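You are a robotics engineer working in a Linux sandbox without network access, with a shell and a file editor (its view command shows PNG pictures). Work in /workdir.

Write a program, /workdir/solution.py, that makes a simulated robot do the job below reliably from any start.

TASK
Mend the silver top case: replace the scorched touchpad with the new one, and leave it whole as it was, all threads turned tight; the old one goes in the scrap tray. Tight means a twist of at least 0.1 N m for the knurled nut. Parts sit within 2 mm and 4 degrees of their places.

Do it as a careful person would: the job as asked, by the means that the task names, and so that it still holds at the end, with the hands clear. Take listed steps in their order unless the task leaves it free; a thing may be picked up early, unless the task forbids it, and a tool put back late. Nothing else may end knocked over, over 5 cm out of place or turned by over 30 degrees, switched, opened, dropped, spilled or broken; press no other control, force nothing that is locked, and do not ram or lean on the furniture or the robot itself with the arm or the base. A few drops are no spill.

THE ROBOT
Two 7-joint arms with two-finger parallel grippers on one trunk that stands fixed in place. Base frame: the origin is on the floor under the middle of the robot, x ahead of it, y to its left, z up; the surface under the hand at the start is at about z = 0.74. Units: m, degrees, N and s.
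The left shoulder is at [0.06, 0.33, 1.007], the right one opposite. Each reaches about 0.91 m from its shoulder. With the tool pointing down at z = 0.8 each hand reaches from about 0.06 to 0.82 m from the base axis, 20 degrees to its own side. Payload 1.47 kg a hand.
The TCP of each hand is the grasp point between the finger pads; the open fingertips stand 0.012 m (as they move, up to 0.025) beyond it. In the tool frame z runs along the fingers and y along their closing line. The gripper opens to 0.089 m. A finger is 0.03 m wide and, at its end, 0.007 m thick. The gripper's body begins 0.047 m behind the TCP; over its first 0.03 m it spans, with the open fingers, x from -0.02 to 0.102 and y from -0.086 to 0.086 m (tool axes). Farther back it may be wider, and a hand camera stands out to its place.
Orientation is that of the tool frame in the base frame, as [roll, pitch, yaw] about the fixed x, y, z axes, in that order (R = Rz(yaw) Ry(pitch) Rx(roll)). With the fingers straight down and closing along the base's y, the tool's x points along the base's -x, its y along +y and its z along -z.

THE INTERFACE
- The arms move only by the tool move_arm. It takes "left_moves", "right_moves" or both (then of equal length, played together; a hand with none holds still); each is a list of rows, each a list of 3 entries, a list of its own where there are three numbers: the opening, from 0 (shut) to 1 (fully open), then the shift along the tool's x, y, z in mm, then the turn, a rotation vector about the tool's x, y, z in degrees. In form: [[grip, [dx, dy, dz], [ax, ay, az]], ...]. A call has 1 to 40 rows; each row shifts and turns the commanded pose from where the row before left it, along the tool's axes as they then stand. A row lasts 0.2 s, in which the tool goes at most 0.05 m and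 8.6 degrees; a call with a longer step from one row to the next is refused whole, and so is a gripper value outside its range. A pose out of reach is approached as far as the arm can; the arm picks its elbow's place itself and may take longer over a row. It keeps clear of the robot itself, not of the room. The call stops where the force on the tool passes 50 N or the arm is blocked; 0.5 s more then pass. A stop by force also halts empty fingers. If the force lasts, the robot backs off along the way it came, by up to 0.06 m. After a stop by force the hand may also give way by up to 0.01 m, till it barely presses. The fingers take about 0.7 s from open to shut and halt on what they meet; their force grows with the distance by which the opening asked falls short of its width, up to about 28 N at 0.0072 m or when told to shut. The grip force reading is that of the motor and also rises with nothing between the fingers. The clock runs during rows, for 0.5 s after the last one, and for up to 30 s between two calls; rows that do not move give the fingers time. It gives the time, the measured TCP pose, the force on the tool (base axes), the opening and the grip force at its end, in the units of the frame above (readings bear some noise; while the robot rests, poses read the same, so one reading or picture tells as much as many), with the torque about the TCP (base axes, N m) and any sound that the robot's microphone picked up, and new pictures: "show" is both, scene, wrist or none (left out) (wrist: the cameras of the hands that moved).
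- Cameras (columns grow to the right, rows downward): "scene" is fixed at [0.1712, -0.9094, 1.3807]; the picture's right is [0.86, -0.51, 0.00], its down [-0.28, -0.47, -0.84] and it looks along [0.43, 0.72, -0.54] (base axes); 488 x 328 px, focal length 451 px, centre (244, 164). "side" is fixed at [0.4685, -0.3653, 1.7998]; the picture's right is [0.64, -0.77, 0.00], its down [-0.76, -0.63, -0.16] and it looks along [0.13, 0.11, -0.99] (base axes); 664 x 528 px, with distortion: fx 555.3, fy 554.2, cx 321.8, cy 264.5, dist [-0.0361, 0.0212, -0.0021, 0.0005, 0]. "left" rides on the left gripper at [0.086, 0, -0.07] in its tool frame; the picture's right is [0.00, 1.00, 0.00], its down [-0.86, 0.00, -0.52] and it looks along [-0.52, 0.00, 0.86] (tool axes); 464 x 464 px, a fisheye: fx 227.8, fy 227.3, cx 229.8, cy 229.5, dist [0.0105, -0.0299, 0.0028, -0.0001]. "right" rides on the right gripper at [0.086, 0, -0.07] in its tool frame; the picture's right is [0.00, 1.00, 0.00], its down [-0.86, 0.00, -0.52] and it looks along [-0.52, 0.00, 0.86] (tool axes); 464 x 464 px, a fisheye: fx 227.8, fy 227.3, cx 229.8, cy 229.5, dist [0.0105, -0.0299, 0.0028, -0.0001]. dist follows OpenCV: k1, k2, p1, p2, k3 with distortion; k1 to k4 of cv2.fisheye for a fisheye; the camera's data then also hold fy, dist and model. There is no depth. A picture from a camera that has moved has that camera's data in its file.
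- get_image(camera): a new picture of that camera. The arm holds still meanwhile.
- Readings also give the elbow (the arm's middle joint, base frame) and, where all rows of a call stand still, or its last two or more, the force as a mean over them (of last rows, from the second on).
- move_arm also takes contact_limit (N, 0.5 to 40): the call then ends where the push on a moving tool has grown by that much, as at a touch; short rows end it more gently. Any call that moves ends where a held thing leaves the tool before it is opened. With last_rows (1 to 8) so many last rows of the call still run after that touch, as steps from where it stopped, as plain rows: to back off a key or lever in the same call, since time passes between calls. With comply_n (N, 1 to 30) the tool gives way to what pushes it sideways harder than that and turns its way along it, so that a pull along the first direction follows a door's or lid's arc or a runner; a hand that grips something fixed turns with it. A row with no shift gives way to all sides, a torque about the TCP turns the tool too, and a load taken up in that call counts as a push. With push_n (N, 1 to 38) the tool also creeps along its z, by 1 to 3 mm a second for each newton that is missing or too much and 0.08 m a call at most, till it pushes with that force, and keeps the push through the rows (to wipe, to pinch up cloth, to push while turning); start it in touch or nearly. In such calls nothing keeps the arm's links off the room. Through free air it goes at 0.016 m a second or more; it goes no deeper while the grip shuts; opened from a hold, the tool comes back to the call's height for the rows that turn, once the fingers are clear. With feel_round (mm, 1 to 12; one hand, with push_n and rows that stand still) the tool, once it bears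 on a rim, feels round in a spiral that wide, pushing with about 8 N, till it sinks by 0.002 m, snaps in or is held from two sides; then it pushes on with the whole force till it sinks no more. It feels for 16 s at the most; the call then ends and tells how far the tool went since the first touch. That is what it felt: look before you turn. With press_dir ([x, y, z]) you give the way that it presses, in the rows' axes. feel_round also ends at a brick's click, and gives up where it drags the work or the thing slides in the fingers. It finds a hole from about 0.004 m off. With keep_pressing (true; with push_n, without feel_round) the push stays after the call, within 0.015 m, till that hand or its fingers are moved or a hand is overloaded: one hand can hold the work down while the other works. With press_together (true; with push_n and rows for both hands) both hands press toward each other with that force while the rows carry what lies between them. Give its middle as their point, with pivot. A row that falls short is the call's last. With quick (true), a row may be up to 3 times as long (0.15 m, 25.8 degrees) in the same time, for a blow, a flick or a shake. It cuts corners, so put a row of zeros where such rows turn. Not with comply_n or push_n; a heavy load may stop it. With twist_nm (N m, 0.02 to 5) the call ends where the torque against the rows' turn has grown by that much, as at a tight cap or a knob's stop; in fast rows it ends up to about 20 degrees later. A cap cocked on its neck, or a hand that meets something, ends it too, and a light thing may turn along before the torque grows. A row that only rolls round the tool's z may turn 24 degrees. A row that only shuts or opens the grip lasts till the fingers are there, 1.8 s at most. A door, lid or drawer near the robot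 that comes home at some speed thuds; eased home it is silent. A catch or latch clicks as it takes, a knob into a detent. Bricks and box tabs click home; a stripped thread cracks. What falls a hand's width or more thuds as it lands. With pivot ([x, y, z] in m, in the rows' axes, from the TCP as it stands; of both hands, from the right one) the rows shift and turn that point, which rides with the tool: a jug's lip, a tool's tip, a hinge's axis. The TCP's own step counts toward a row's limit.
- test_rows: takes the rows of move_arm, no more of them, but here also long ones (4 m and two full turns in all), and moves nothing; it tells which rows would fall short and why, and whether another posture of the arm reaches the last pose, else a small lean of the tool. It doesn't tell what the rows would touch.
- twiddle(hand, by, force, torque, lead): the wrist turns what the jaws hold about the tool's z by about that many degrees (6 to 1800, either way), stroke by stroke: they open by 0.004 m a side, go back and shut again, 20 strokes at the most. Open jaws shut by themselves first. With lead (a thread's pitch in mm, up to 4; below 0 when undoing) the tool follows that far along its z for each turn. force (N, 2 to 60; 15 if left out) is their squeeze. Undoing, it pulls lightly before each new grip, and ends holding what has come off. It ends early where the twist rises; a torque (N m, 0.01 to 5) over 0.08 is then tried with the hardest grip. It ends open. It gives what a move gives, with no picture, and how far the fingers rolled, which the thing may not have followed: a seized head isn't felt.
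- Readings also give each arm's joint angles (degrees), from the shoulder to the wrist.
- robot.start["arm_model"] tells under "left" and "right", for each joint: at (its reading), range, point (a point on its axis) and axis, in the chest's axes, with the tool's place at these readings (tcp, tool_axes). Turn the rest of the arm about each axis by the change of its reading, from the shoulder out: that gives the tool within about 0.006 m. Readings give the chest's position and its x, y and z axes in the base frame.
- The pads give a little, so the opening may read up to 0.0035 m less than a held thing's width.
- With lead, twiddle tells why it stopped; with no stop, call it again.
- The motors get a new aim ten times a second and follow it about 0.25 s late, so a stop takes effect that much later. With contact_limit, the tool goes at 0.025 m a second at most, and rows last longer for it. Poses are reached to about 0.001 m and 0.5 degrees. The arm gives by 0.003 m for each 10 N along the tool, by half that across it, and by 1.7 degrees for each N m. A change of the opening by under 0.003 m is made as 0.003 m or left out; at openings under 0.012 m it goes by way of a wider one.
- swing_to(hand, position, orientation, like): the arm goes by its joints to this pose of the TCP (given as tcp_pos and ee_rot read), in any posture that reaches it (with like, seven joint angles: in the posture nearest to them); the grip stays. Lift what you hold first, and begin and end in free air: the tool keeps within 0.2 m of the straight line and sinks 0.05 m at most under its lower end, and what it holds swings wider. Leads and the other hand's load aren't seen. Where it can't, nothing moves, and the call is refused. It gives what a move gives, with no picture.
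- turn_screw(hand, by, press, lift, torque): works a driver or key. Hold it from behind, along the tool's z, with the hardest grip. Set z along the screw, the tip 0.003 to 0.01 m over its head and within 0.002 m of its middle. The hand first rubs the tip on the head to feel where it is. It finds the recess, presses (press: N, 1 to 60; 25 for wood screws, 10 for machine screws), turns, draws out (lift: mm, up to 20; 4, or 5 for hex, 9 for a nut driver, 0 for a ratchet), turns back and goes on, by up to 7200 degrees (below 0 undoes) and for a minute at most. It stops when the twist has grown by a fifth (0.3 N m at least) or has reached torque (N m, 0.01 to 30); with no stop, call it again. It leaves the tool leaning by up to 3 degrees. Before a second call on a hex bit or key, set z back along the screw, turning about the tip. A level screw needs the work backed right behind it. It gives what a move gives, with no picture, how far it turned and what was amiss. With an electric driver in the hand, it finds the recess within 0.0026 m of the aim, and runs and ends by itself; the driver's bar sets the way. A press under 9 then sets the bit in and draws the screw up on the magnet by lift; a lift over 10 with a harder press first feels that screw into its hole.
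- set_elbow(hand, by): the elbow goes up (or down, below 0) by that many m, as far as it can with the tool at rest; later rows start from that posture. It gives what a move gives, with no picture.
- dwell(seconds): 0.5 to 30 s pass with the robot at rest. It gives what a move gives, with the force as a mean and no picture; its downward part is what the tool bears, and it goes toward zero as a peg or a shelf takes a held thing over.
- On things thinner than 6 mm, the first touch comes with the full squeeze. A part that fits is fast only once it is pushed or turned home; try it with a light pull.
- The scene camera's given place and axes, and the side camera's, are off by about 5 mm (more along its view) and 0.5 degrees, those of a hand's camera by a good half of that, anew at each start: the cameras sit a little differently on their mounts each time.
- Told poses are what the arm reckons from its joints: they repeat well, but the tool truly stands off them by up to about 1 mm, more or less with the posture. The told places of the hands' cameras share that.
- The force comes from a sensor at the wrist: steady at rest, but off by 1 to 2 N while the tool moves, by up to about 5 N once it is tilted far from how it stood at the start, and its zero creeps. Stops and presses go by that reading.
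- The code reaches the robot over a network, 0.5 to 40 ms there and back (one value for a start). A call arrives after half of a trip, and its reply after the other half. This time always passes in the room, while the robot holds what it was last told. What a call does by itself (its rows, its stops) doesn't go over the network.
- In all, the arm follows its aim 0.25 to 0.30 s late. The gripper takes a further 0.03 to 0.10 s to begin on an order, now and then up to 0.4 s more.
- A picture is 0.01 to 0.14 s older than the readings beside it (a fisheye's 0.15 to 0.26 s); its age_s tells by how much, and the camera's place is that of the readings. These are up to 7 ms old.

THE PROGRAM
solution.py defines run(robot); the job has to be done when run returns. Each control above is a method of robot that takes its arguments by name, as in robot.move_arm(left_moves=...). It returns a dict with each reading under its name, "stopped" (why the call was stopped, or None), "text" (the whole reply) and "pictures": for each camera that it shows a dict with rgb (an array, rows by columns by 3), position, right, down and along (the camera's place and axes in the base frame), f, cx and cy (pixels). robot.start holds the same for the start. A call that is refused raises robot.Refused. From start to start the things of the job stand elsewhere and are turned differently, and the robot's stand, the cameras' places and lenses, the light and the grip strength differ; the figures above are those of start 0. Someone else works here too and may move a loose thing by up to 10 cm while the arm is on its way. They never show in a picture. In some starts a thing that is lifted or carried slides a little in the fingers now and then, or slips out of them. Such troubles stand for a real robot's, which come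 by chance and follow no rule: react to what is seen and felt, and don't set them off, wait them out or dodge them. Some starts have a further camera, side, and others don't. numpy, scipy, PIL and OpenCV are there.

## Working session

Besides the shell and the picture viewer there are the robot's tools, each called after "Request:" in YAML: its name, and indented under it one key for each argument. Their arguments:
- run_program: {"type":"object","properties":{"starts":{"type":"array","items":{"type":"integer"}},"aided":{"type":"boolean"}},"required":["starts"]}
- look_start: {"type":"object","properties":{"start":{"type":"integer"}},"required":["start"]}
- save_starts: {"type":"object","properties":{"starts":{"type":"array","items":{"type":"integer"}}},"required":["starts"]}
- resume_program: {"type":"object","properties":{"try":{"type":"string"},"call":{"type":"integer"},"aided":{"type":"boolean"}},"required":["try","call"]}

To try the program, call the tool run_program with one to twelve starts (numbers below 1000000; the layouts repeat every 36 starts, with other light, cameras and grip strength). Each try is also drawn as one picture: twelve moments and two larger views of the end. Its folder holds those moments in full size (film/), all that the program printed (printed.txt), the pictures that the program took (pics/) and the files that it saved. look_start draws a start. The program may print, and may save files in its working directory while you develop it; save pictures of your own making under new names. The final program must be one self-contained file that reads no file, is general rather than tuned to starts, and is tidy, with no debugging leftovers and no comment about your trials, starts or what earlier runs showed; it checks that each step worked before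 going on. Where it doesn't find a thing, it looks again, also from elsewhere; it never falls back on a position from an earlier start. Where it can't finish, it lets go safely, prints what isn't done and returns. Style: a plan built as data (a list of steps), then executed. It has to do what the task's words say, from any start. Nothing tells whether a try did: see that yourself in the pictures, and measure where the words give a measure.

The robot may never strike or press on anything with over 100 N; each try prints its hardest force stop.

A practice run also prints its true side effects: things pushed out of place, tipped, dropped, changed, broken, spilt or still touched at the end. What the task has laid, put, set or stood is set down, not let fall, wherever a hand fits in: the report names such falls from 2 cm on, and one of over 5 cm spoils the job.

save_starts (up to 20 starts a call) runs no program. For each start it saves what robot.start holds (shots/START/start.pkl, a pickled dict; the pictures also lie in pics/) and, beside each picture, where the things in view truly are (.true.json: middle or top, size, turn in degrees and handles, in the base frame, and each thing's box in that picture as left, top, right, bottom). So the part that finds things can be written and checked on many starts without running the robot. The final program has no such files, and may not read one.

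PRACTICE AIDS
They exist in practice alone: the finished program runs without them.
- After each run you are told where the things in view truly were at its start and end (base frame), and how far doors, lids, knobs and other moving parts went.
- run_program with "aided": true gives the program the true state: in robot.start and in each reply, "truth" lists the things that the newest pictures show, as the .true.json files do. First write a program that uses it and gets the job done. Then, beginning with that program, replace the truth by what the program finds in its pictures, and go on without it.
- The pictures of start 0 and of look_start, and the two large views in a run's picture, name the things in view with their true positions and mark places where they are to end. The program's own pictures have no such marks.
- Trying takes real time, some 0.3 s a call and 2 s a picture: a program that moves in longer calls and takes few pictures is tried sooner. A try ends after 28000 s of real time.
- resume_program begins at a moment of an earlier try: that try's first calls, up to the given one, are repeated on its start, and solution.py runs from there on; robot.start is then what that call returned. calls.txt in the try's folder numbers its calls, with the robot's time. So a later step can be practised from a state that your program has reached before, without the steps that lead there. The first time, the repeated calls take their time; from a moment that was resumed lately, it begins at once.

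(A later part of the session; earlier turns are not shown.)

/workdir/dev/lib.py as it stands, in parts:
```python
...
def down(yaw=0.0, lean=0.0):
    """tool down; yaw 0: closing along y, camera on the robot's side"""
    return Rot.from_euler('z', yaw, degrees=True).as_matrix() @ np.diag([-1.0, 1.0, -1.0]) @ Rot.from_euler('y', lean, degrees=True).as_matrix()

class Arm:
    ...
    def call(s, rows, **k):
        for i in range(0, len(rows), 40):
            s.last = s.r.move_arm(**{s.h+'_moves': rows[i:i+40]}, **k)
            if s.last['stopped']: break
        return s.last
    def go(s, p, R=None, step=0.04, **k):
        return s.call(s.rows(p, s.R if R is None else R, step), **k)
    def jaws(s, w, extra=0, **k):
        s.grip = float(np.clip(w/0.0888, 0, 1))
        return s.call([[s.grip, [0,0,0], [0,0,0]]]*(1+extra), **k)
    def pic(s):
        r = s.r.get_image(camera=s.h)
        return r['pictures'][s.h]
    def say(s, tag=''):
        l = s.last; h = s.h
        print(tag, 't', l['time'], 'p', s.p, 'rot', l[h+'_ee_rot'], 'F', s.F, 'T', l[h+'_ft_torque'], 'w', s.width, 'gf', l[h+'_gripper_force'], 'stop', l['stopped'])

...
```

View /tmp/a.png

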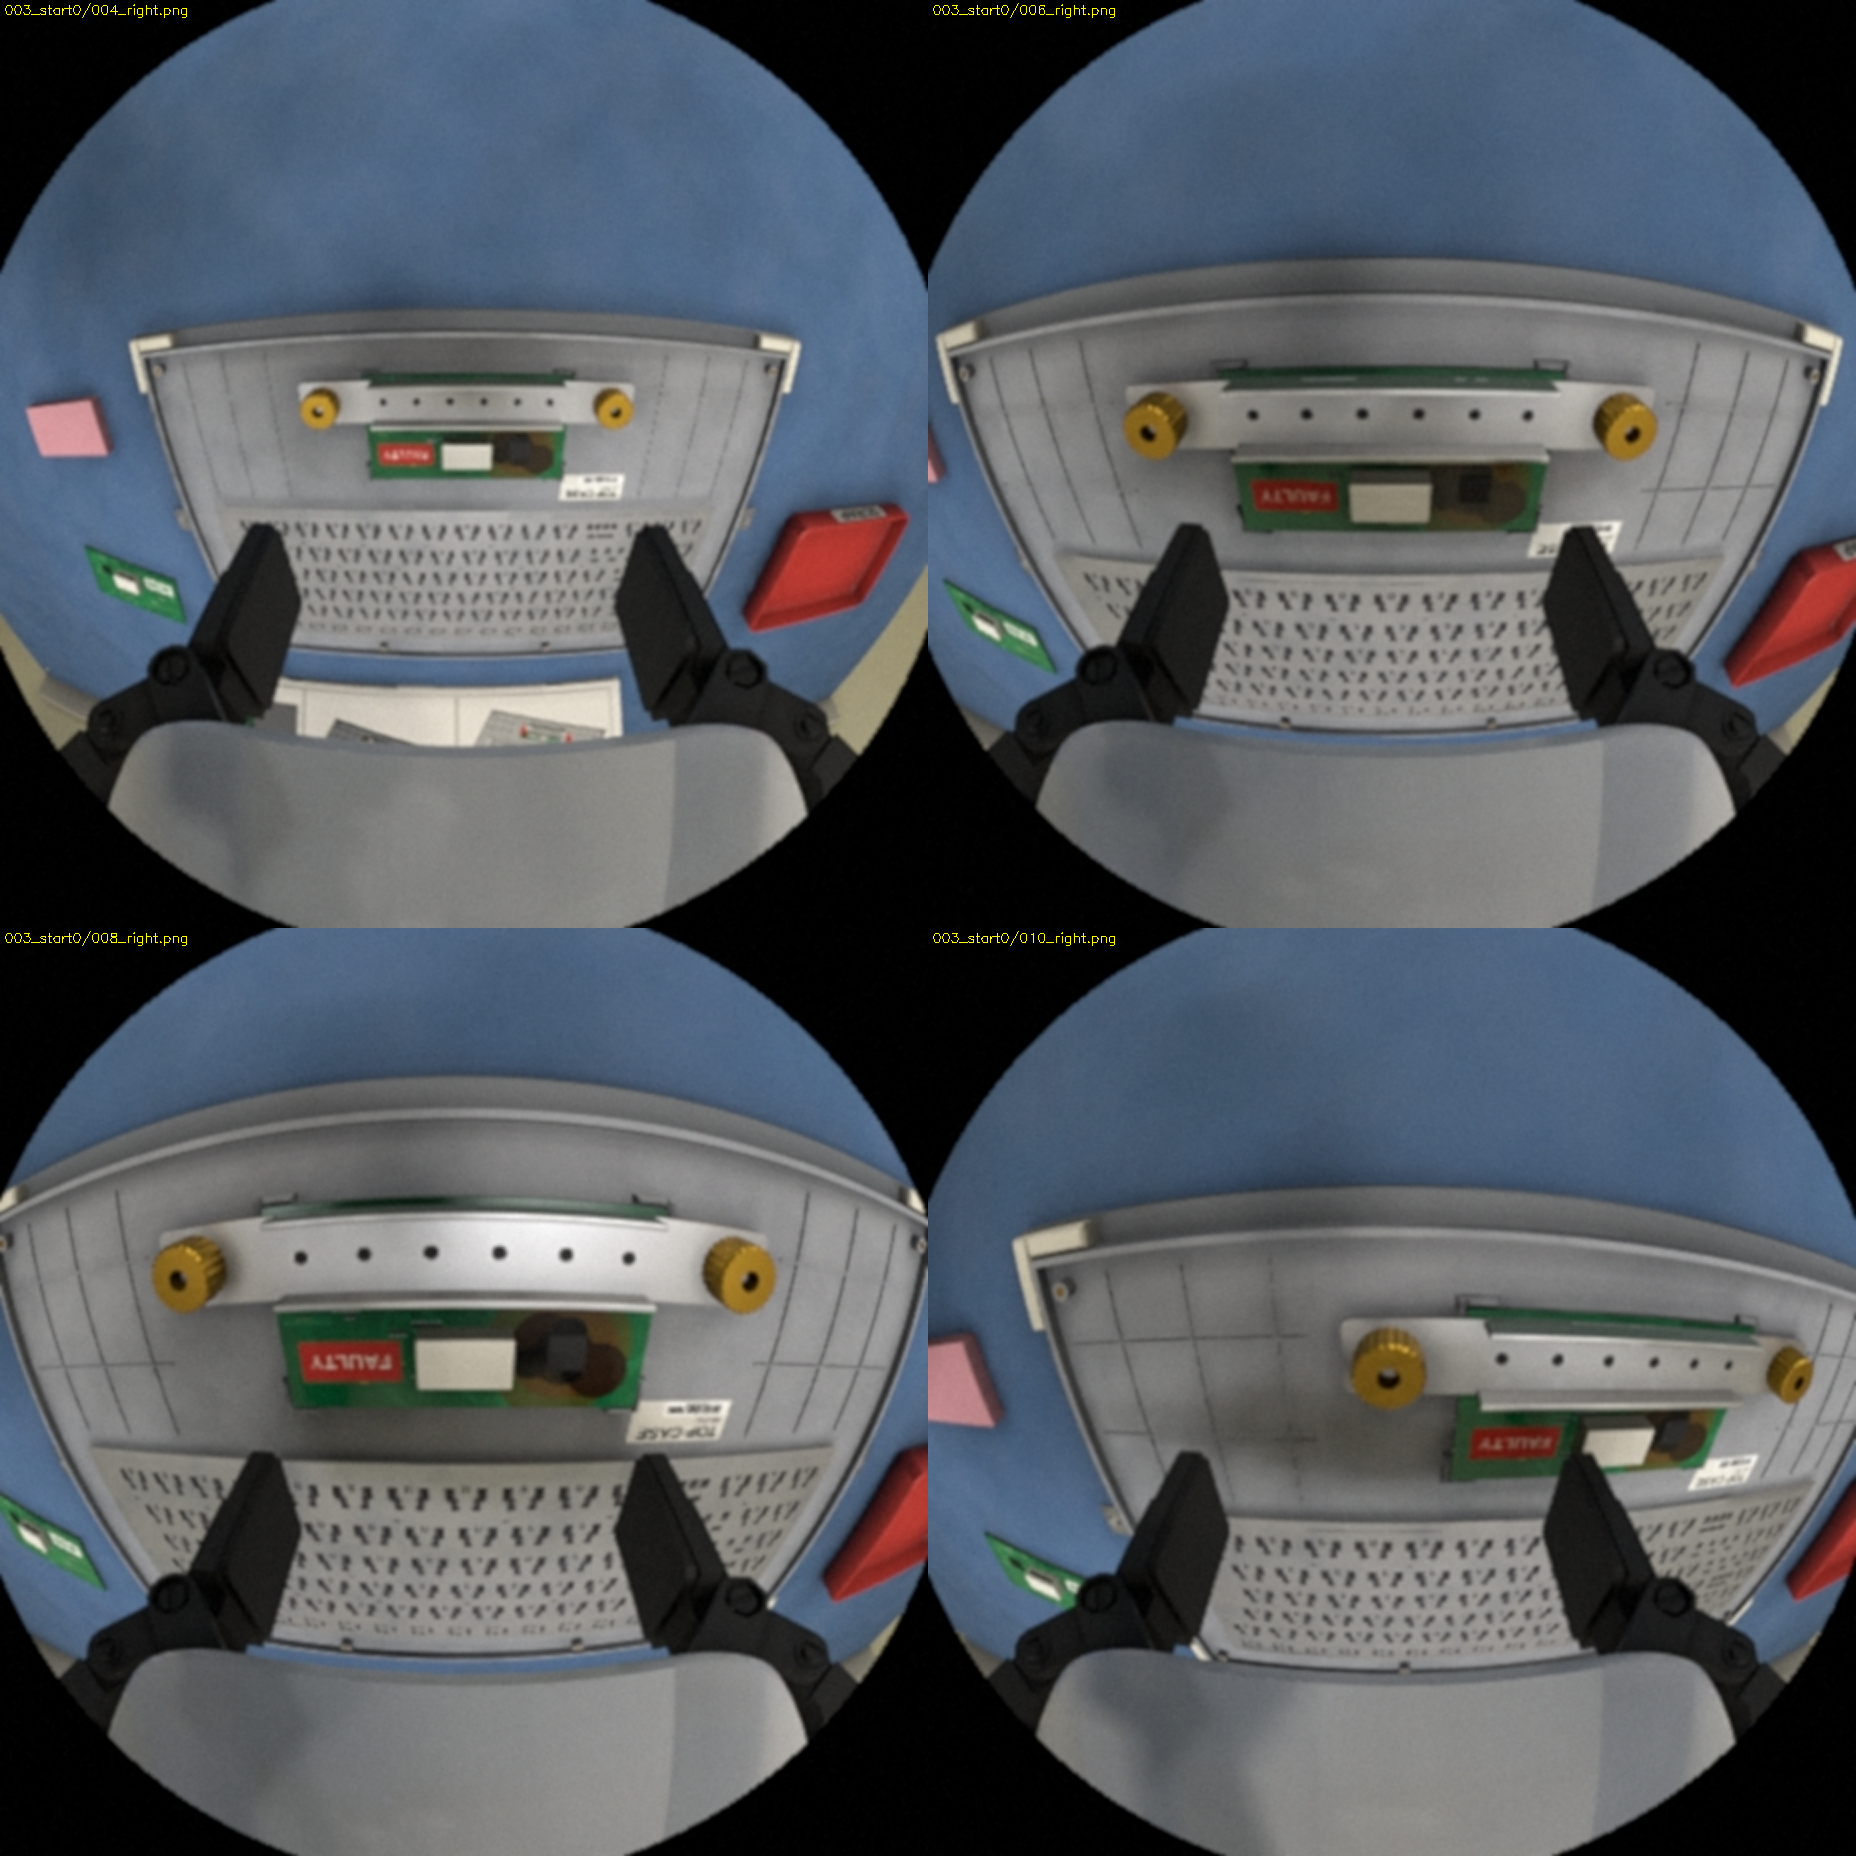

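View /tmp/b.png

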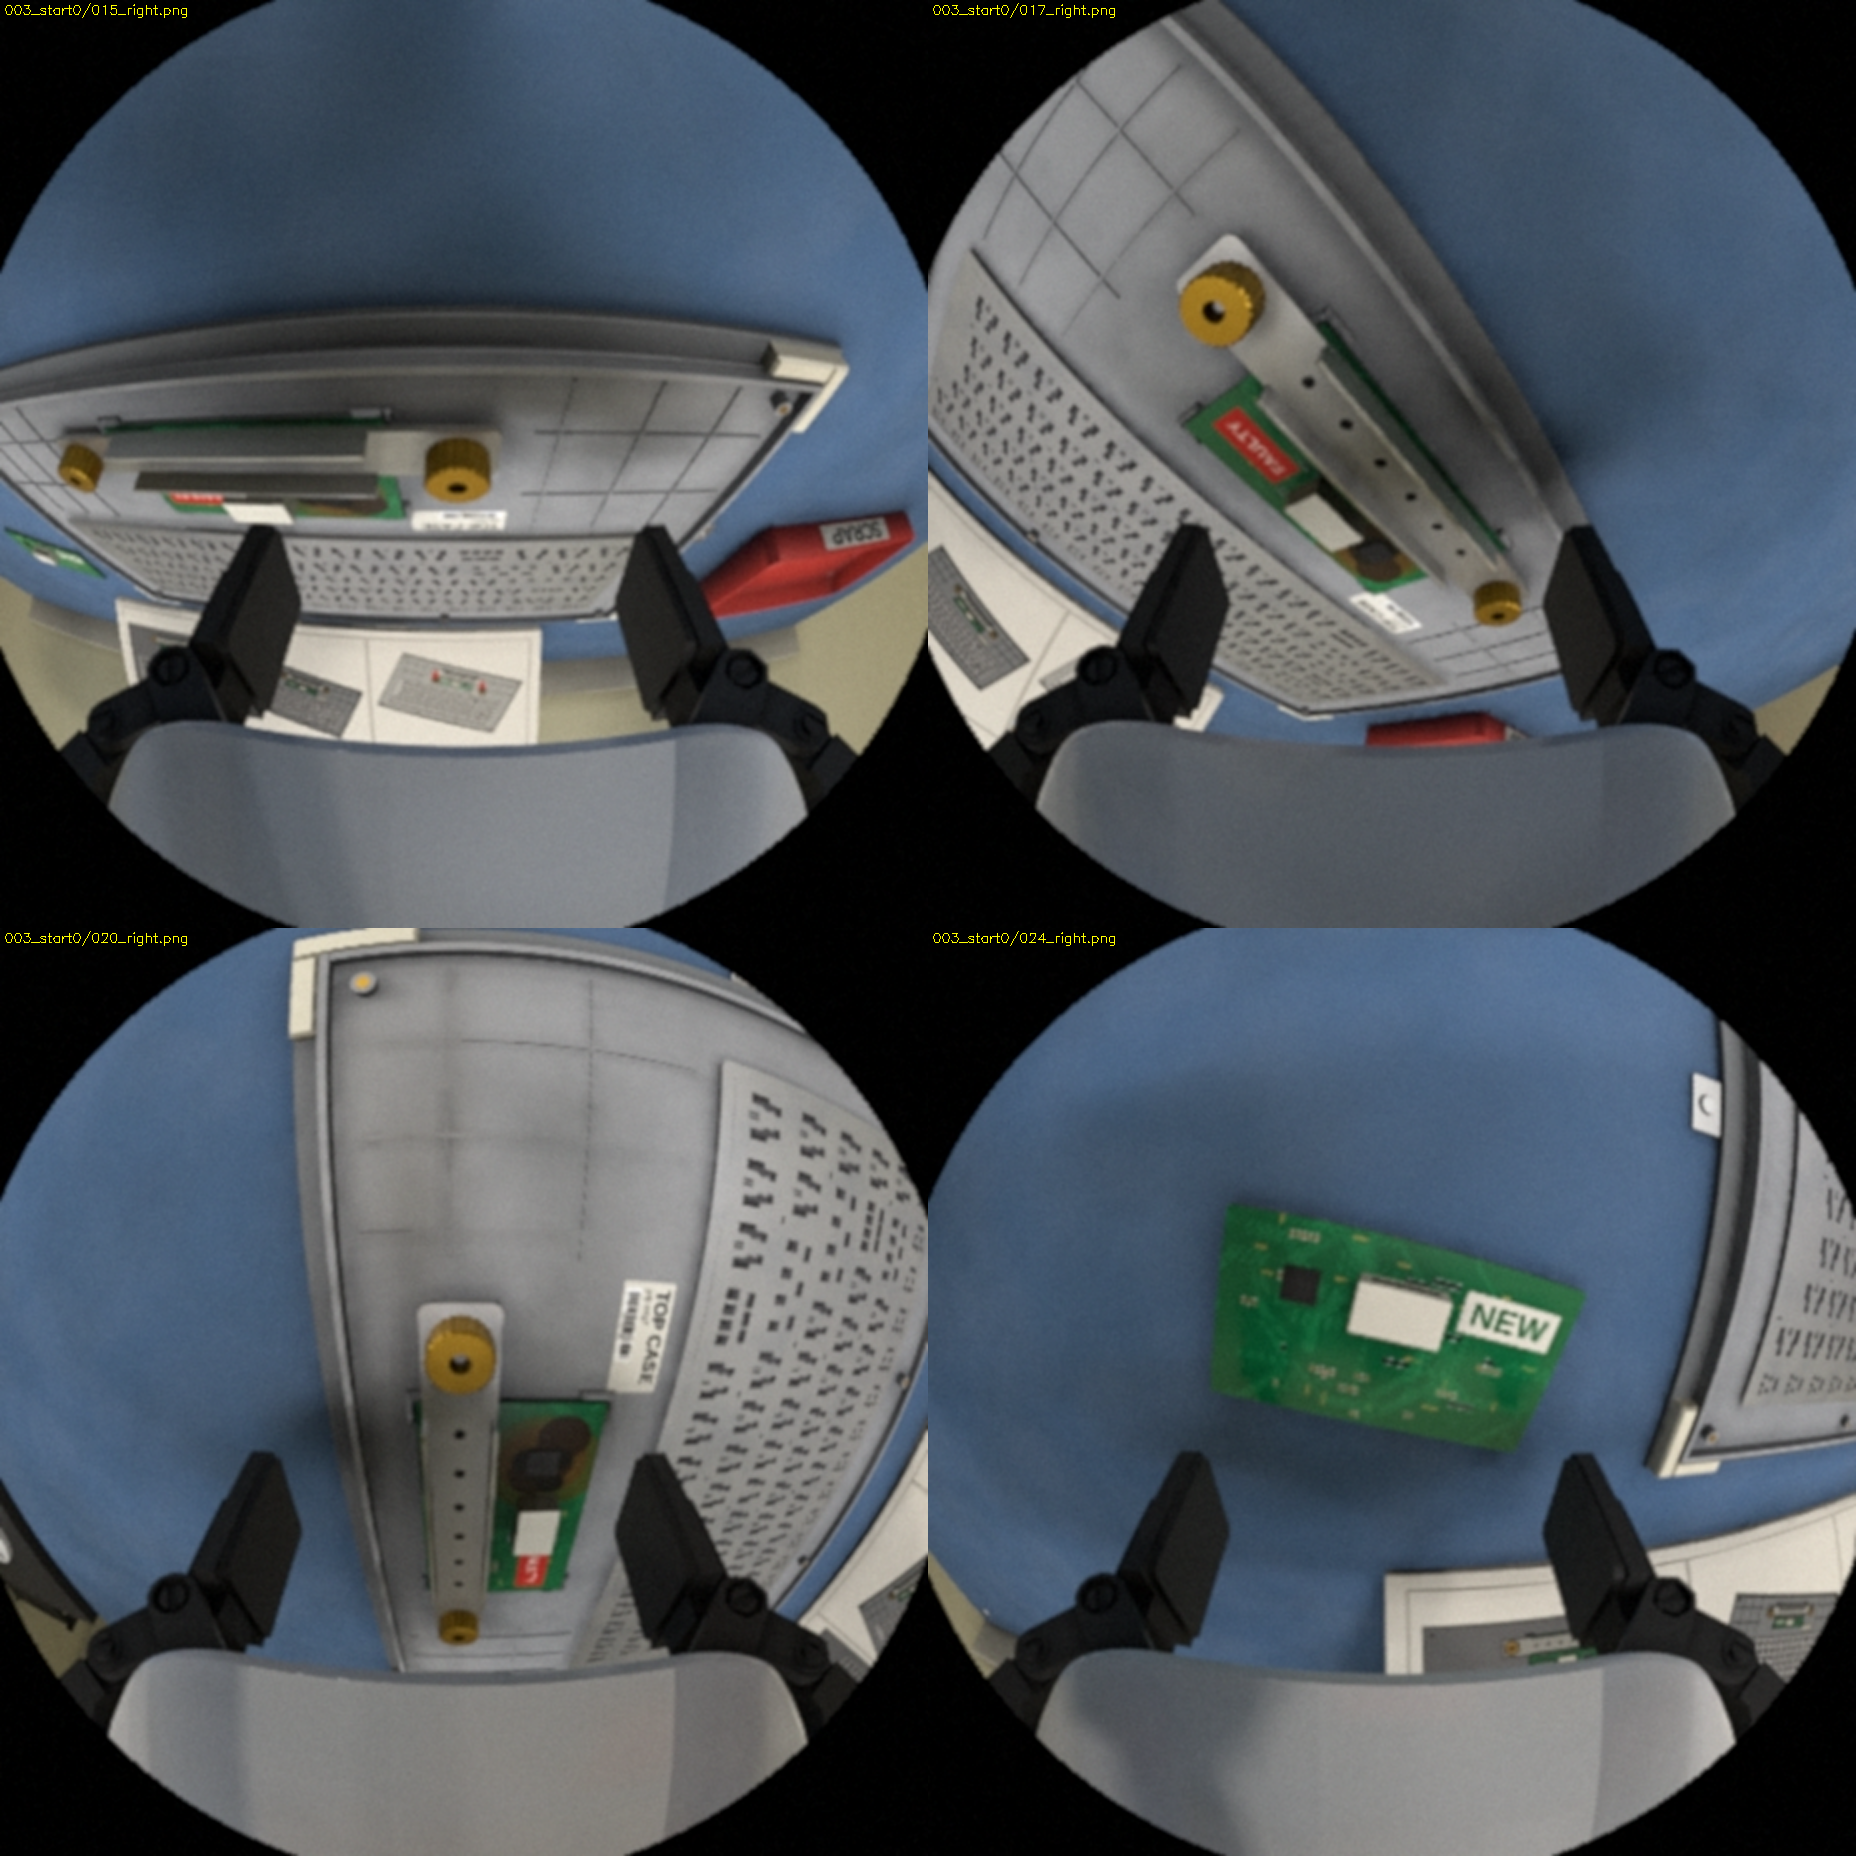

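```bash
cd /workdir; cat > solution.py <<'EOF'
import sys; sys.path.insert(0,'/workdir/dev')
from lib import *
def run(robot):
    A = Arm(robot,'right')
    L = Arm(robot,'left')
    L.go([0.35,0.25,1.05])
    A.go([0.38,-0.3,0.80],down(-90)); A.say()
    for i in range(3):
        A.call([[1,[0,0,0],[0,0,0]]]); A.say('still')
    for i in range(5):
        A.call([[1,[0.2,0,0],[0,0,0]]]); A.say('x.2')
    A.call([[1,[0,0,0],[0,0,0]]]*3); A.say('still')
    for w in [0.0888,0.07,0.058,0.045,0.034,0.026,0.018,0.012,0.0]:
        A.jaws(w); A.say('w'); 
        if w in (0.026,0.0): A.pic()
        A.go([0.38,-0.3,0.77]); 
        A.call([[A.grip,[0,0,1.0],[0,0,0]]]*25,contact_limit=2); A.say('touch %g'%w)
        A.last=robot.dwell(seconds=0.5); A.say('   dwell')
        if w==0.07: print(A.last['text'])
        A.go([0.38,-0.3,0.78])
    print(A.last.keys())
EOF
```

```text
(no output)
```

Request:
run_program:
  starts: [0]
  aided: true

```text
start 0: the program ran to its end; ended at 66 s after 58 calls; force stops 0; side effects: none; picture: runs/004_start0/film.png
truly, at the start (base frame, m): new touchpad middle [0.668, -0.532, 0.746], turned 76.0 degrees; touchpad bracket middle [0.504, -0.25, 0.756], turned -90.0 degrees; knurled nut middle [0.504, -0.18, 0.758], turned -90.0 degrees; knurled nut middle [0.504, -0.32, 0.758], turned -90.0 degrees; scorched touchpad middle [0.52, -0.25, 0.753], turned -90.0 degrees; scrap tray top [0.64, 0.06, 0.744], turned -90.0 degrees; scrap tray middle [0.64, 0.06, 0.752], turned -90.0 degrees; silver top case middle [0.59, -0.25, 0.752], turned -90.0 degrees; pink foam rest middle [0.515, -0.525, 0.745], turned -90.0 degrees
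truly, at the end (base frame, m): new touchpad middle [0.668, -0.532, 0.746], turned 76.0 degrees; touchpad bracket middle [0.504, -0.25, 0.756], turned -90.0 degrees; knurled nut middle [0.504, -0.18, 0.758], turned -90.0 degrees; knurled nut middle [0.504, -0.32, 0.758], turned -90.0 degrees; scorched touchpad middle [0.52, -0.25, 0.753], turned -90.0 degrees; scrap tray top [0.64, 0.06, 0.744], turned -90.0 degrees; silver top case middle [0.59, -0.25, 0.752], turned -90.0 degrees; pink foam rest middle [0.515, -0.525, 0.745], turned -90.0 degrees; scrap tray middle [0.64, 0.06, 0.752], turned -90.0 degrees
0.01] w 0.026 gf 0.0 stop None
touch 0.026 t 48.0 p [ 0.379  -0.3003  0.7652] rot [180.0, 0.1, 89.9] F [0.1 0.2 0.6] T [0.01, 0.01, 0.01] w 0.026 gf 0.0 stop stopped in row 6 (right hand): the force on the tool changed by as much as was asked; the commanded pose now lies on the row's line, as far along as the tool got
   dwell t 49.0 p [ 0.379  -0.3003  0.7652] rot [180.0, 0.1, 89.9] F [0.  0.1 0.5] T [0.01, 0.01, 0.01] w 0.026 gf 0.0 stop None
w t 50.8 p [ 0.3805 -0.2995  0.7801] rot [180.0, 0.1, 89.9] F [ 0.1 -0.2  0.2] T [0.03, 0.02, 0.01] w 0.018 gf 0.0 stop None
touch 0.018 t 53.4 p [ 0.3798 -0.3009  0.7652] rot [180.0, 0.1, 89.9] F [0.1 0.1 0.5] T [0.02, 0.01, 0.01] w 0.018 gf 0.0 stop stopped in row 7 (right hand): the force on the tool changed by as much as was asked; the commanded pose now lies on the row's line, as far along as the tool got
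   dwell t 54.4 p [ 0.3798 -0.3009  0.7652] rot [180.0, 0.1, 89.9] F [0.1 0.  0.5] T [0.02, 0.02, 0.01] w 0.018 gf 0.1 stop None
w t 56.1 p [ 0.38   -0.2996  0.7799] rot [179.9, 0.1, 89.9] F [ 0.1 -0.1  0.1] T [0.02, 0.02, 0.0] w 0.012 gf 0.0 stop None
touch 0.012 t 58.8 p [ 0.3796 -0.3004  0.7652] rot [179.9, 0.1, 89.9] F [ 0.  -0.1  0.4] T [0.02, 0.0, 0.01] w 0.012 gf 0.1 stop stopped in row 7 (right hand): the force on the tool changed by as much as was asked; the commanded pose now lies on the row's line, as far along as the tool got
   dwell t 59.8 p [ 0.3797 -0.3004  0.7652] rot [179.9, 0.1, 89.9] F [ 0.  -0.1  0.5] T [0.01, 0.01, 0.01] w 0.012 gf 0.1 stop None
w t 61.5 p [ 0.3808 -0.2994  0.7799] rot [179.9, 0.1, 89.9] F [-0.1 -0.1  0.3] T [0.01, -0.01, 0.0] w 0.0 gf 22.6 stop None
touch 0 t 64.3 p [ 0.3795 -0.2998  0.7644] rot [179.9, 0.1, 89.9] F [0.2 0.  0.4] T [0.01, 0.04, 0.01] w 0.0 gf 23.1 stop stopped in row 8 (right hand): the force on the tool changed by as much as was asked; the commanded pose now lies on the row's line, as far along as the tool got
   dwell t 65.3 p [ 0.3796 -0.2998  0.7644] rot [179.9, 0.1, 89.9] F [0.2 0.  0.4] T [0.01, 0.02, 0.01] w 0.0 gf 23.1 stop None
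dict_keys(['stopped', 'text', 'time', 'left_tcp_pos', 'left_ee_rot', 'left_ft_force', 'left_ft_torque', 'left_width', 'left_gripper_force', 'left_joint angles', 'left_elbow', 'right_tcp_pos', 'right_ee_rot', 'right_ft_force', 'right_ft_torque', 'right_width', 'right_gripper_force', 'right_joint angles', 'right_elbow', "right joints allow a turn about the tool's z of", 'chest position', 'chest axes', 'truth', 'pictures'])
```

```bash
cd /workdir; cat $(ls -d runs/* | tail -1)/printed.txt | cut -c1-200
```

```text
 t 6.0 p [ 0.3803 -0.2999  0.8007] rot [179.8, 0.0, 89.8] F [ 0.  -0.2  0.1] T [0.03, 0.0, 0.01] w 0.0888 gf 0.0 stop None
still t 6.7 p [ 0.3801 -0.2999  0.8006] rot [179.8, 0.0, 89.9] F [-0.1 -0.1  0.3] T [0.01, -0.01, 0.01] w 0.0888 gf 0.1 stop None
still t 7.5 p [ 0.3802 -0.2999  0.8007] rot [179.8, 0.0, 89.9] F [ 0.1 -0.1  0.3] T [0.01, 0.0, 0.01] w 0.0888 gf 0.0 stop None
still t 8.2 p [ 0.3802 -0.2999  0.8007] rot [179.8, 0.0, 89.9] F [-0.1 -0.1  0.3] T [0.01, -0.01, 0.01] w 0.0888 gf 0.1 stop None
x.2 t 9.0 p [ 0.3802 -0.2999  0.8007] rot [179.8, 0.0, 89.9] F [ 0.  -0.2  0.2] T [0.03, -0.01, 0.01] w 0.0888 gf 0.0 stop None
x.2 t 9.7 p [ 0.3802 -0.2999  0.8007] rot [179.8, 0.0, 89.9] F [ 0.  -0.1  0.2] T [0.02, -0.01, 0.01] w 0.0888 gf 0.1 stop None
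x.2 t 10.5 p [ 0.3802 -0.2999  0.8007] rot [179.8, 0.0, 89.9] F [-0.1 -0.1  0.3] T [0.01, -0.01, 0.0] w 0.0888 gf 0.0 stop None
x.2 t 11.2 p [ 0.3808 -0.2989  0.8007] rot [179.8, 0.0, 89.9] F [ 0.  -0.1  0.3] T [0.0, 0.0, 0.0] w 0.0888 gf 0.1 stop None
x.2 t 12.0 p [ 0.3799 -0.2985  0.8007] rot [179.8, 0.0, 89.9] F [ 0.1 -0.1  0.3] T [0.0, 0.01, 0.0] w 0.0888 gf 0.0 stop None
still t 13.1 p [ 0.3799 -0.2985  0.8007] rot [179.8, 0.0, 89.9] F [0.1 0.  0.3] T [-0.01, 0.01, 0.0] w 0.0888 gf 0.0 stop None
w t 13.9 p [ 0.3799 -0.2984  0.8007] rot [179.8, 0.0, 89.9] F [0.  0.  0.4] T [-0.01, 0.0, 0.0] w 0.0888 gf 0.0 stop None
touch 0.0888 t 19.2 p [ 0.3798 -0.3005  0.7523] rot [179.9, 0.0, 89.9] F [0.  0.  0.7] T [0.0, -0.02, 0.0] w 0.0888 gf 0.0 stop stopped in row 19 (right hand): the force on the tool changed by as much
   dwell t 20.2 p [ 0.3797 -0.3005  0.7524] rot [179.8, 0.0, 89.9] F [0.1 0.  0.6] T [0.0, -0.02, 0.0] w 0.0888 gf 0.0 stop None
w t 21.9 p [ 0.3809 -0.2996  0.78  ] rot [179.7, -0.1, 89.9] F [ 0.1 -0.2  0.3] T [0.02, 0.01, 0.01] w 0.07 gf 0.0 stop None
touch 0.07 t 25.8 p [ 0.3798 -0.3002  0.7589] rot [179.9, 0.0, 89.9] F [ 0.2 -0.2  0.7] T [0.02, 0.02, 0.02] w 0.07 gf 0.1 stop stopped in row 13 (right hand): the force on the tool changed by as much
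   dwell t 26.8 p [ 0.3798 -0.3003  0.7589] rot [179.9, -0.1, 89.9] F [ 0.2 -0.1  0.7] T [0.01, 0.02, 0.01] w 0.07 gf 0.0 stop None
time: 26.8
left_tcp_pos: [0.3505, 0.2491, 1.05]
left_ee_rot: [-180.0, 0.0, 180.0]
left_ft_force: [-0.2, 0.1, 0.3]
left_mean force: [-0.18, 0.13, 0.31]
left_ft_torque: [-0.02, -0.03, 0.0]
left_width: 0.0888
left_gripper_force: 0.0
left_joint angles: [24.9, -35.3, -7.0, 134.5, -4.1, 80.7, -160.1]
left_elbow: [-0.052, 0.389, 1.276]
right_tcp_pos: [0.3798, -0.3003, 0.7589]
right_ee_rot: [179.9, -0.1, 89.9]
right_ft_force: [0.2, -0.1, 0.7]
right_mean force: [0.19, -0.1, 0.64]
right_ft_torque: [0.01, 0.02, 0.01]
right_width: 0.07
right_gripper_force: 0.0
right_joint angles: [50.5, 0.2, -45.2, 159.6, 0.4, 20.1, -85.0]
right_elbow: [0.113, -0.324, 1.3]
chest position: [-0.0, -0.0, 1.0069]
chest axes: [[1.0, 0.0, 0.0], [0.0, 1.0, 0.0], [0.0, 0.0, 1.0]]
w t 28.5 p [ 0.3797 -0.3002  0.7802] rot [179.8, -0.1, 89.8] F [ 0.2 -0.1  0.2] T [0.01, 0.02, 0.0] w 0.058 gf 0.0 stop None
touch 0.058 t 31.8 p [ 0.3805 -0.2995  0.7616] rot [179.8, 0.0, 89.9] F [0.1 0.  1. ] T [0.03, 0.0, 0.01] w 0.058 gf 0.0 stop stopped in row 10 (right hand): the force on the tool changed by as much a
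   dwell t 32.8 p [ 0.3805 -0.2995  0.7616] rot [179.8, -0.1, 89.8] F [0.3 0.4 0.9] T [0.01, 0.01, 0.01] w 0.058 gf 0.1 stop None
w t 34.5 p [ 0.3796 -0.2998  0.78  ] rot [179.7, -0.1, 89.8] F [ 0.2 -0.1  0.2] T [0.02, 0.03, 0.0] w 0.0448 gf 0.1 stop None
touch 0.045 t 37.4 p [ 0.3796 -0.3005  0.7639] rot [179.7, 0.0, 89.8] F [0.3 0.  0.8] T [0.02, 0.04, 0.01] w 0.0448 gf 0.1 stop stopped in row 8 (right hand): the force on the tool changed by as much 
   dwell t 38.4 p [ 0.3796 -0.3005  0.7639] rot [179.7, -0.1, 89.8] F [ 0.4 -0.1  0.7] T [0.01, 0.02, 0.01] w 0.0448 gf 0.1 stop None
w t 40.1 p [ 0.3806 -0.3001  0.7803] rot [-179.9, -0.3, 89.9] F [-0.1  0.   0.3] T [0.0, -0.02, 0.0] w 0.034 gf 0.1 stop None
touch 0.034 t 42.7 p [ 0.3798 -0.3003  0.7648] rot [180.0, -0.3, 89.9] F [0.  0.1 0.6] T [-0.01, -0.02, 0.02] w 0.034 gf 0.2 stop stopped in row 6 (right hand): the force on the tool changed by as muc
   dwell t 43.7 p [ 0.3798 -0.3003  0.7648] rot [-179.9, -0.3, 89.9] F [-0.1 -0.1  0.6] T [0.0, -0.02, 0.01] w 0.034 gf 0.1 stop None
w t 45.5 p [ 0.3806 -0.2991  0.7804] rot [180.0, 0.1, 89.9] F [0.  0.  0.3] T [0.01, 0.0, 0.01] w 0.026 gf 0.0 stop None
touch 0.026 t 48.0 p [ 0.379  -0.3003  0.7652] rot [180.0, 0.1, 89.9] F [0.1 0.2 0.6] T [0.01, 0.01, 0.01] w 0.026 gf 0.0 stop stopped in row 6 (right hand): the force on the tool changed by as much a
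   dwell t 49.0 p [ 0.379  -0.3003  0.7652] rot [180.0, 0.1, 89.9] F [0.  0.1 0.5] T [0.01, 0.01, 0.01] w 0.026 gf 0.0 stop None
w t 50.8 p [ 0.3805 -0.2995  0.7801] rot [180.0, 0.1, 89.9] F [ 0.1 -0.2  0.2] T [0.03, 0.02, 0.01] w 0.018 gf 0.0 stop None
touch 0.018 t 53.4 p [ 0.3798 -0.3009  0.7652] rot [180.0, 0.1, 89.9] F [0.1 0.1 0.5] T [0.02, 0.01, 0.01] w 0.018 gf 0.0 stop stopped in row 7 (right hand): the force on the tool changed by as much a
   dwell t 54.4 p [ 0.3798 -0.3009  0.7652] rot [180.0, 0.1, 89.9] F [0.1 0.  0.5] T [0.02, 0.02, 0.01] w 0.018 gf 0.1 stop None
w t 56.1 p [ 0.38   -0.2996  0.7799] rot [179.9, 0.1, 89.9] F [ 0.1 -0.1  0.1] T [0.02, 0.02, 0.0] w 0.012 gf 0.0 stop None
touch 0.012 t 58.8 p [ 0.3796 -0.3004  0.7652] rot [179.9, 0.1, 89.9] F [ 0.  -0.1  0.4] T [0.02, 0.0, 0.01] w 0.012 gf 0.1 stop stopped in row 7 (right hand): the force on the tool changed by as much
   dwell t 59.8 p [ 0.3797 -0.3004  0.7652] rot [179.9, 0.1, 89.9] F [ 0.  -0.1  0.5] T [0.01, 0.01, 0.01] w 0.012 gf 0.1 stop None
w t 61.5 p [ 0.3808 -0.2994  0.7799] rot [179.9, 0.1, 89.9] F [-0.1 -0.1  0.3] T [0.01, -0.01, 0.0] w 0.0 gf 22.6 stop None
touch 0 t 64.3 p [ 0.3795 -0.2998  0.7644] rot [179.9, 0.1, 89.9] F [0.2 0.  0.4] T [0.01, 0.04, 0.01] w 0.0 gf 23.1 stop stopped in row 8 (right hand): the force on the tool changed by as much as was
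   dwell t 65.3 p [ 0.3796 -0.2998  0.7644] rot [179.9, 0.1, 89.9] F [0.2 0.  0.4] T [0.01, 0.02, 0.01] w 0.0 gf 23.1 stop None
dict_keys(['stopped', 'text', 'time', 'left_tcp_pos', 'left_ee_rot', 'left_ft_force', 'left_ft_torque', 'left_width', 'left_gripper_force', 'left_joint angles', 'left_elbow', 'right_tcp_pos', 'right_e
```

```bash
cd /workdir; cat > dev/cam.py <<'EOF'
import json, numpy as np, cv2
def load(path):
    d=json.load(open(path.replace('.png','.json')))
    d={k:(np.array(v) if isinstance(v,list) else v) for k,v in d.items()}
    d['rgb']=cv2.imread(path)[:,:,::-1].copy(); return d
def project(c,P):
    P=np.asarray(P,float); M=np.array([c['right'],c['down'],c['along']])
    q=(P-c['position'])@M.T
    r=np.hypot(q[...,0],q[...,1])+1e-12
    if c.get('model')=='fisheye':
        th=np.arctan2(r,q[...,2]); k=c['dist']; t2=th*th
        td=th*(1+t2*(k[0]+t2*(k[1]+t2*(k[2]+t2*k[3]))))
        x,y=q[...,0]/r*td,q[...,1]/r*td
    else:
        x,y=q[...,0]/q[...,2],q[...,1]/q[...,2]
        if 'dist' in c:
            k1,k2,p1,p2,k3=c['dist']; r2=x*x+y*y; g=1+r2*(k1+r2*(k2+r2*k3))
            x,y=x*g+2*p1*x*y+p2*(r2+2*x*x), y*g+p1*(r2+2*y*y)+2*p2*x*y
    return np.stack([c['f']*x+c['cx'],c.get('fy',c['f'])*y+c['cy']],-1)
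def ortho(c,ctr,z,hx,hy,res=0.00025,grid=0.01):
    # picture: up = +x, left = +y
    xs=ctr[0]+np.arange(hx,-hx,-res); ys=ctr[1]+np.arange(hy,-hy,-res)
    X,Y=np.meshgrid(xs,ys,indexing='ij')
    uv=project(c,np.stack([X,Y,np.full_like(X,z)],-1)).astype(np.float32)
    im=cv2.remap(c['rgb'],uv[...,0],uv[...,1],cv2.INTER_CUBIC)
    if grid:
        for gx in np.arange(-int(hx/grid),int(hx/grid)+1)*grid:
            for gy in np.arange(-int(hy/grid),int(hy/grid)+1)*grid:
                cv2.circle(im,(round((hy-gy)/res),round((hx-gx)/res)),2 if abs(gx)+abs(gy)<1e-6 else 1,(255,0,255),-1)
    return im
EOF
python3 -c "
import sys; sys.path.insert(0,'dev')
from cam import *
ims=[]
for f,z in [('008',0.753),('008',0.761),('020',0.761)]:
    c=load(f'runs/003_start0/pics/{f}_right.png'); ims.append(ortho(c,(0.514,-0.25),z,0.04,0.1,0.0002))
cv2.imwrite('/tmp/a.png',np.vstack(ims)[:,:,::-1])
"
```

```text
(no output)
```

View /tmp/a.png

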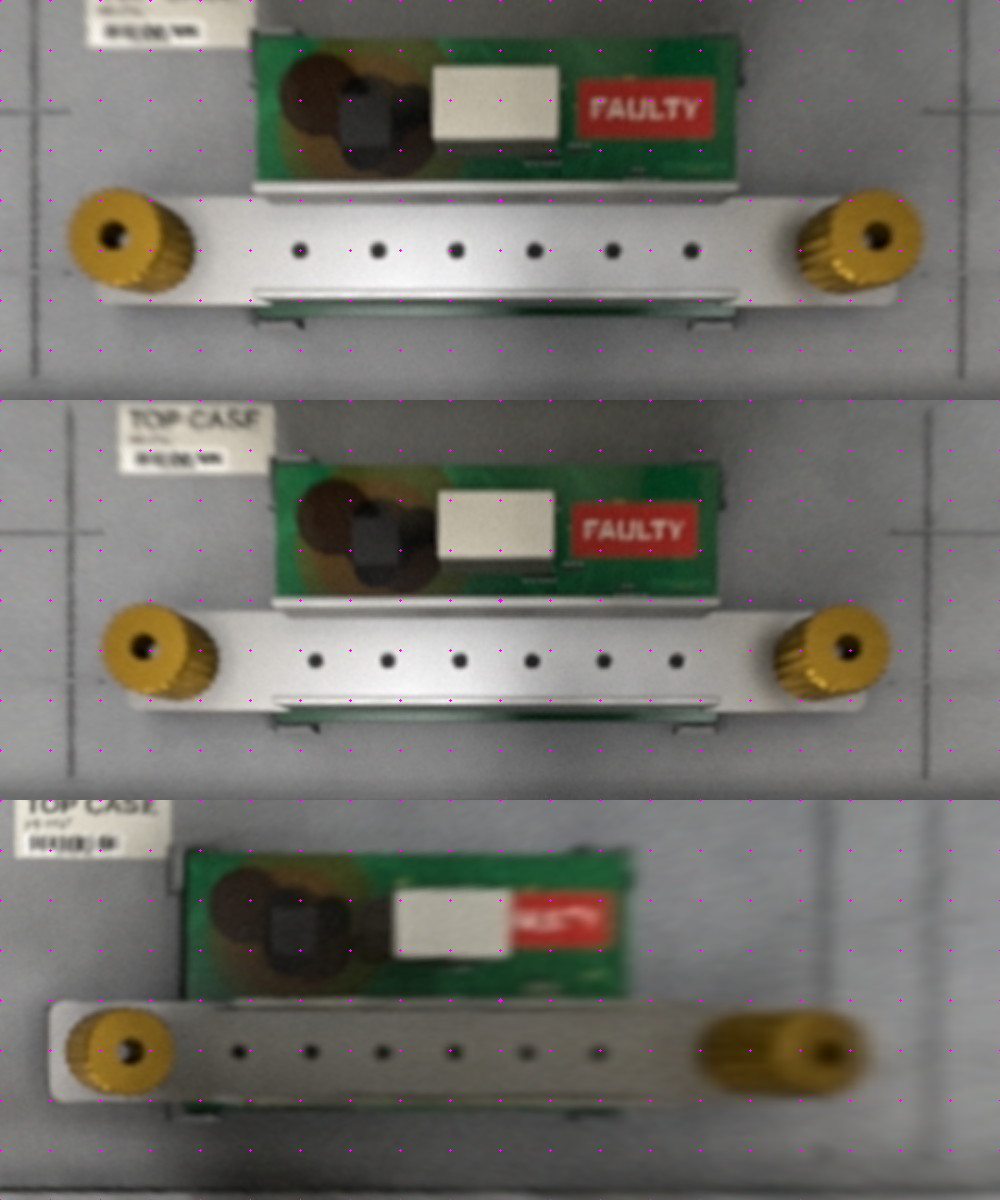

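```bash
cd /workdir; cat > dev/lib.py <<'EOF'
import math
import numpy as np
import cv2
from scipy.spatial.transform import Rotation as Rot
np.set_printoptions(precision=4, suppress=True)

def down(yaw=0.0, lean=0.0):
    """tool down; yaw 0: closing along y, camera on the robot's side"""
    return Rot.from_euler('z', yaw, degrees=True).as_matrix() @ np.diag([-1.0, 1.0, -1.0]) @ Rot.from_euler('y', lean, degrees=True).as_matrix()
def tip(w): return float(np.interp(w,[0,0.012,0.026,0.034,0.045,0.058,0.07,0.0888],[0.0244,0.0252,0.0252,0.0248,0.0239,0.0216,0.0189,0.0124]))
class Arm:
    def __init__(s, robot, hand):
        s.r = robot; s.h = hand; s.last = robot.start
        s.grip = min(1.0, s.width/0.0888)
        if s.last[hand+'_gripper_force']>8: s.grip=0.0
        s.sync()
    def sync(s): s.cp, s.cR = s.p, s.R
    @property
    def p(s): return np.array(s.last[s.h+'_tcp_pos'])
    @property
    def R(s): return Rot.from_euler('xyz', s.last[s.h+'_ee_rot'], degrees=True).as_matrix()
    @property
    def yaw(s): return (s.last[s.h+'_ee_rot'][2])%360-180
    @property
    def width(s): return s.last[s.h+'_width']
    @property
    def F(s): return np.array(s.last[s.h+'_ft_force'])
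    def rows(s, p, R, step=0.04, turn=8.0):
        p0, R0 = s.cp, s.cR
        rv = Rot.from_matrix(R0.T @ R).as_rotvec()
        d = np.array(p) - p0
        n = max(1, math.ceil(np.linalg.norm(d)/step), math.ceil(np.degrees(np.linalg.norm(rv))/turn))
        out = []
        for i in range(n):
            Ri = R0 @ Rot.from_rotvec(rv*i/n).as_matrix()
            out.append([s.grip, (Ri.T @ d/n*1000).tolist(), np.degrees(rv/n).tolist()])
        return out
    def call(s, rows, **k):
        for i in range(0, len(rows), 40):
            s.last = s.r.move_arm(**{s.h+'_moves': rows[i:i+40]}, **k)
            for g,d,a in rows[i:i+40]:
                s.cp = s.cp + s.cR@np.array(d)/1000; s.cR = s.cR@Rot.from_rotvec(a,degrees=True).as_matrix()
            if s.last['stopped'] or 'out of reach' in s.last['text'] or 'push_n' in k or 'comply_n' in k: s.sync(); break
        return s.last
    def go(s, p, R=None, step=0.04, **k):
        return s.call(s.rows(p, s.cR if R is None else R, step), **k)
    def up(s, dz, step=0.04, **k): return s.go(s.cp+[0,0,dz], step=step, **k)
    def fine(s,p,R=None,tol=0.0003,n=6):
        p=np.array(p); s.go(p,R)
        for i in range(n):
            e=p-s.p
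            if np.linalg.norm(e[:2])<tol: break
            s.go(s.cp+0.7*e)
        print('   fine',i,(p-s.p)*1000,(s.cp-s.p)*1000)
    def jaws(s, w, extra=0, **k):
        s.grip = float(np.clip(w/0.0888, 0, 1))
        return s.call([[s.grip, [0,0,0], [0,0,0]]]*(1+extra), **k)
    def twiddle(s,**k):
        s.last=s.r.twiddle(hand=s.h,**k); s.sync(); s.grip = 0.0 if s.last[s.h+'_gripper_force']>5 else s.width/0.0888
        s.say('twiddle %s'%k); s.extra()
    def extra(s):
        print('   |'.join(l for l in s.last['text'].split('\n') if not l.startswith(('left_','right_','chest','time','left j','right j'))))
    def pic(s):
        r = s.r.get_image(camera=s.h); s.truth=r.get('truth')
        return r['pictures'][s.h]
    def show(s,*names):
        for t in s.truth:
            if 'centre' in t and any(n in t['name'] for n in names): print('      T',t['name'],t['centre'],t['yaw'],t['tilt'],t['foot_top_z'])
    def say(s, tag=''):
        l = s.last; h = s.h
        print(tag, 't', l['time'], 'p', s.p, 'rot', l[h+'_ee_rot'], 'F', s.F, 'T', l[h+'_ft_torque'], 'w', s.width, 'gf', l[h+'_gripper_force'], 'j7', l[h+'_joint angles'][6], 'stop', (l['stopped'] or '')[:90])

def truth(r, name):
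    return [t for t in r['truth'] if t['name'] == name and 'centre' in t]
EOF
cat > solution.py <<'EOF'
import sys; sys.path.insert(0,'/workdir/dev')
from lib import *
def run(robot):
    A = Arm(robot,'right')
    L = Arm(robot,'left')
    L.go([0.35,0.25,1.05])
    n=np.array([0.504,-0.32,0.781])
    A.go(n+[0,0,0.05],down(-90)); A.jaws(0.028)
    A.fine(n+[0,0,0.012]); A.pic()
    A.fine(n); A.say('at')
    A.jaws(0,2); A.say('grip'); A.pic(); A.show('nut')
    for i in range(8):
        A.twiddle(by=-360,lead=-0.8,force=30); A.pic(); A.show('nut')
        if A.last['right_gripper_force']>5: break
    A.up(0.03); A.say(); A.pic(); A.show('nut')
EOF
```

```text
(no output)
```

Request:
run_program:
  starts: [0]
  aided: true

```text
start 0: the program ran to its end; ended at 227 s after 34 calls; force stops 0; side effects: tp nut1 is still touched; picture: runs/005_start0/film.png
truly, at the start (base frame, m): new touchpad middle [0.668, -0.532, 0.746], turned 76.0 degrees; touchpad bracket middle [0.504, -0.25, 0.756], turned -90.0 degrees; knurled nut middle [0.504, -0.18, 0.758], turned -90.0 degrees; knurled nut middle [0.504, -0.32, 0.758], turned -90.0 degrees; scorched touchpad middle [0.52, -0.25, 0.753], turned -90.0 degrees; scrap tray top [0.64, 0.06, 0.744], turned -90.0 degrees; scrap tray middle [0.64, 0.06, 0.752], turned -90.0 degrees; silver top case middle [0.59, -0.25, 0.752], turned -90.0 degrees; pink foam rest middle [0.515, -0.525, 0.745], turned -90.0 degrees
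truly, at the end (base frame, m): new touchpad middle [0.668, -0.532, 0.746], turned 76.0 degrees; touchpad bracket middle [0.504, -0.249, 0.756], turned -90.0 degrees; knurled nut middle [0.503, -0.179, 0.758], turned -90.0 degrees; knurled nut middle [0.503, -0.32, 0.798], turned 16.0 degrees; scorched touchpad middle [0.519, -0.249, 0.753], turned -90.0 degrees; scrap tray top [0.64, 0.06, 0.744], turned -90.0 degrees; silver top case middle [0.589, -0.249, 0.752], turned -90.0 degrees; pink foam rest middle [0.515, -0.525, 0.745], turned -90.0 degrees; touchpad leaflet middle [0.865, -0.322, 0.873], turned -89.0 degrees; scrap tray middle [0.64, 0.06, 0.752], turned -90.0 degrees
4]
      T knurled nut [0.504, -0.32, 0.759] -90.0 0 [0.753, 0.764]
twiddle {'by': -360, 'lead': -0.8, 'force': 30} t 81.9 p [ 0.504  -0.3199  0.7842] rot [-179.9, 0.4, 90.4] F [ 0.2 -0.1  0.3] T [0.01, 0.03, 0.0] w 0.028 gf 0.1 j7 -90.9 stop 
fingers rolled: -360.0   |strokes: 3
      T knurled nut [0.504, -0.179, 0.758] -90.0 0 [0.753, 0.764]
      T knurled nut [0.504, -0.319, 0.76] -90.0 0 [0.754, 0.765]
twiddle {'by': -360, 'lead': -0.8, 'force': 30} t 114.6 p [ 0.5038 -0.3194  0.7856] rot [179.7, 0.5, 90.4] F [-0.1  0.   0.5] T [-0.01, 0.0, 0.0] w 0.028 gf 0.1 j7 -87.9 stop 
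fingers rolled: -360.0   |strokes: 3
      T knurled nut [0.504, -0.179, 0.758] -90.0 0 [0.753, 0.764]
      T knurled nut [0.504, -0.319, 0.76] -90.0 0 [0.755, 0.766]
twiddle {'by': -360, 'lead': -0.8, 'force': 30} t 147.2 p [ 0.504  -0.3192  0.7869] rot [179.5, 0.9, 90.4] F [ 0.2 -0.2  0.2] T [0.03, 0.03, 0.0] w 0.028 gf 0.0 j7 -85.5 stop 
fingers rolled: -360.0   |strokes: 3
      T knurled nut [0.504, -0.179, 0.758] -90.0 0 [0.753, 0.764]
      T knurled nut [0.504, -0.319, 0.761] -91.0 0 [0.756, 0.767]
twiddle {'by': -360, 'lead': -0.8, 'force': 30} t 182.7 p [ 0.5033 -0.3198  0.7881] rot [179.2, 0.8, 90.6] F [-0.1  0.   0.4] T [0.0, -0.02, -0.01] w 0.028 gf 0.1 j7 -77.2 stop 
fingers rolled: -360.0   |strokes: 4
      T knurled nut [0.503, -0.18, 0.758] -90.0 0 [0.753, 0.764]
      T knurled nut [0.504, -0.32, 0.762] -92.0 0 [0.757, 0.768]
twiddle {'by': -360, 'lead': -0.8, 'force': 30} t 217.9 p [ 0.5032 -0.3195  0.7891] rot [178.8, 0.8, 91.1] F [0.  0.1 0.7] T [-0.01, 0.0, 0.01] w 0.028 gf 0.1 j7 -77.8 stop 
fingers rolled: -360.0   |strokes: 4
      T knurled nut [0.503, -0.179, 0.758] -90.0 0 [0.753, 0.764]
      T knurled nut [0.504, -0.319, 0.763] -93.0 0 [0.757, 0.768]
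twiddle {'by': -360, 'lead': -0.8, 'force': 30} t 225.9 p [ 0.5028 -0.3188  0.7948] rot [-178.6, 1.1, -159.0] F [ 0.  -0.1  0.2] T [0.01, 0.0, 0.01] w 0.018 gf 28.2 j7 -175.4 stop it has come off its thread and is still held
fingers rolled: -110.0   |strokes: 2   |stopped: it has come off its thread and is still held
      T knurled nut [0.503, -0.179, 0.758] -90.0 0 [0.753, 0.764]
      T knurled nut [0.503, -0.32, 0.769] 16.0 2 [0.763, 0.774]
 t 226.8 p [ 0.5031 -0.3191  0.8245] rot [-178.7, 1.1, -159.0] F [0.  0.3 0.2] T [-0.03, 0.0, 0.01] w 0.018 gf 28.4 j7 -175.4 stop 
      T knurled nut [0.503, -0.179, 0.758] -90.0 0 [0.753, 0.764]
      T knurled nut [0.503, -0.32, 0.798] 16.0 2 [0.792, 0.804]
```

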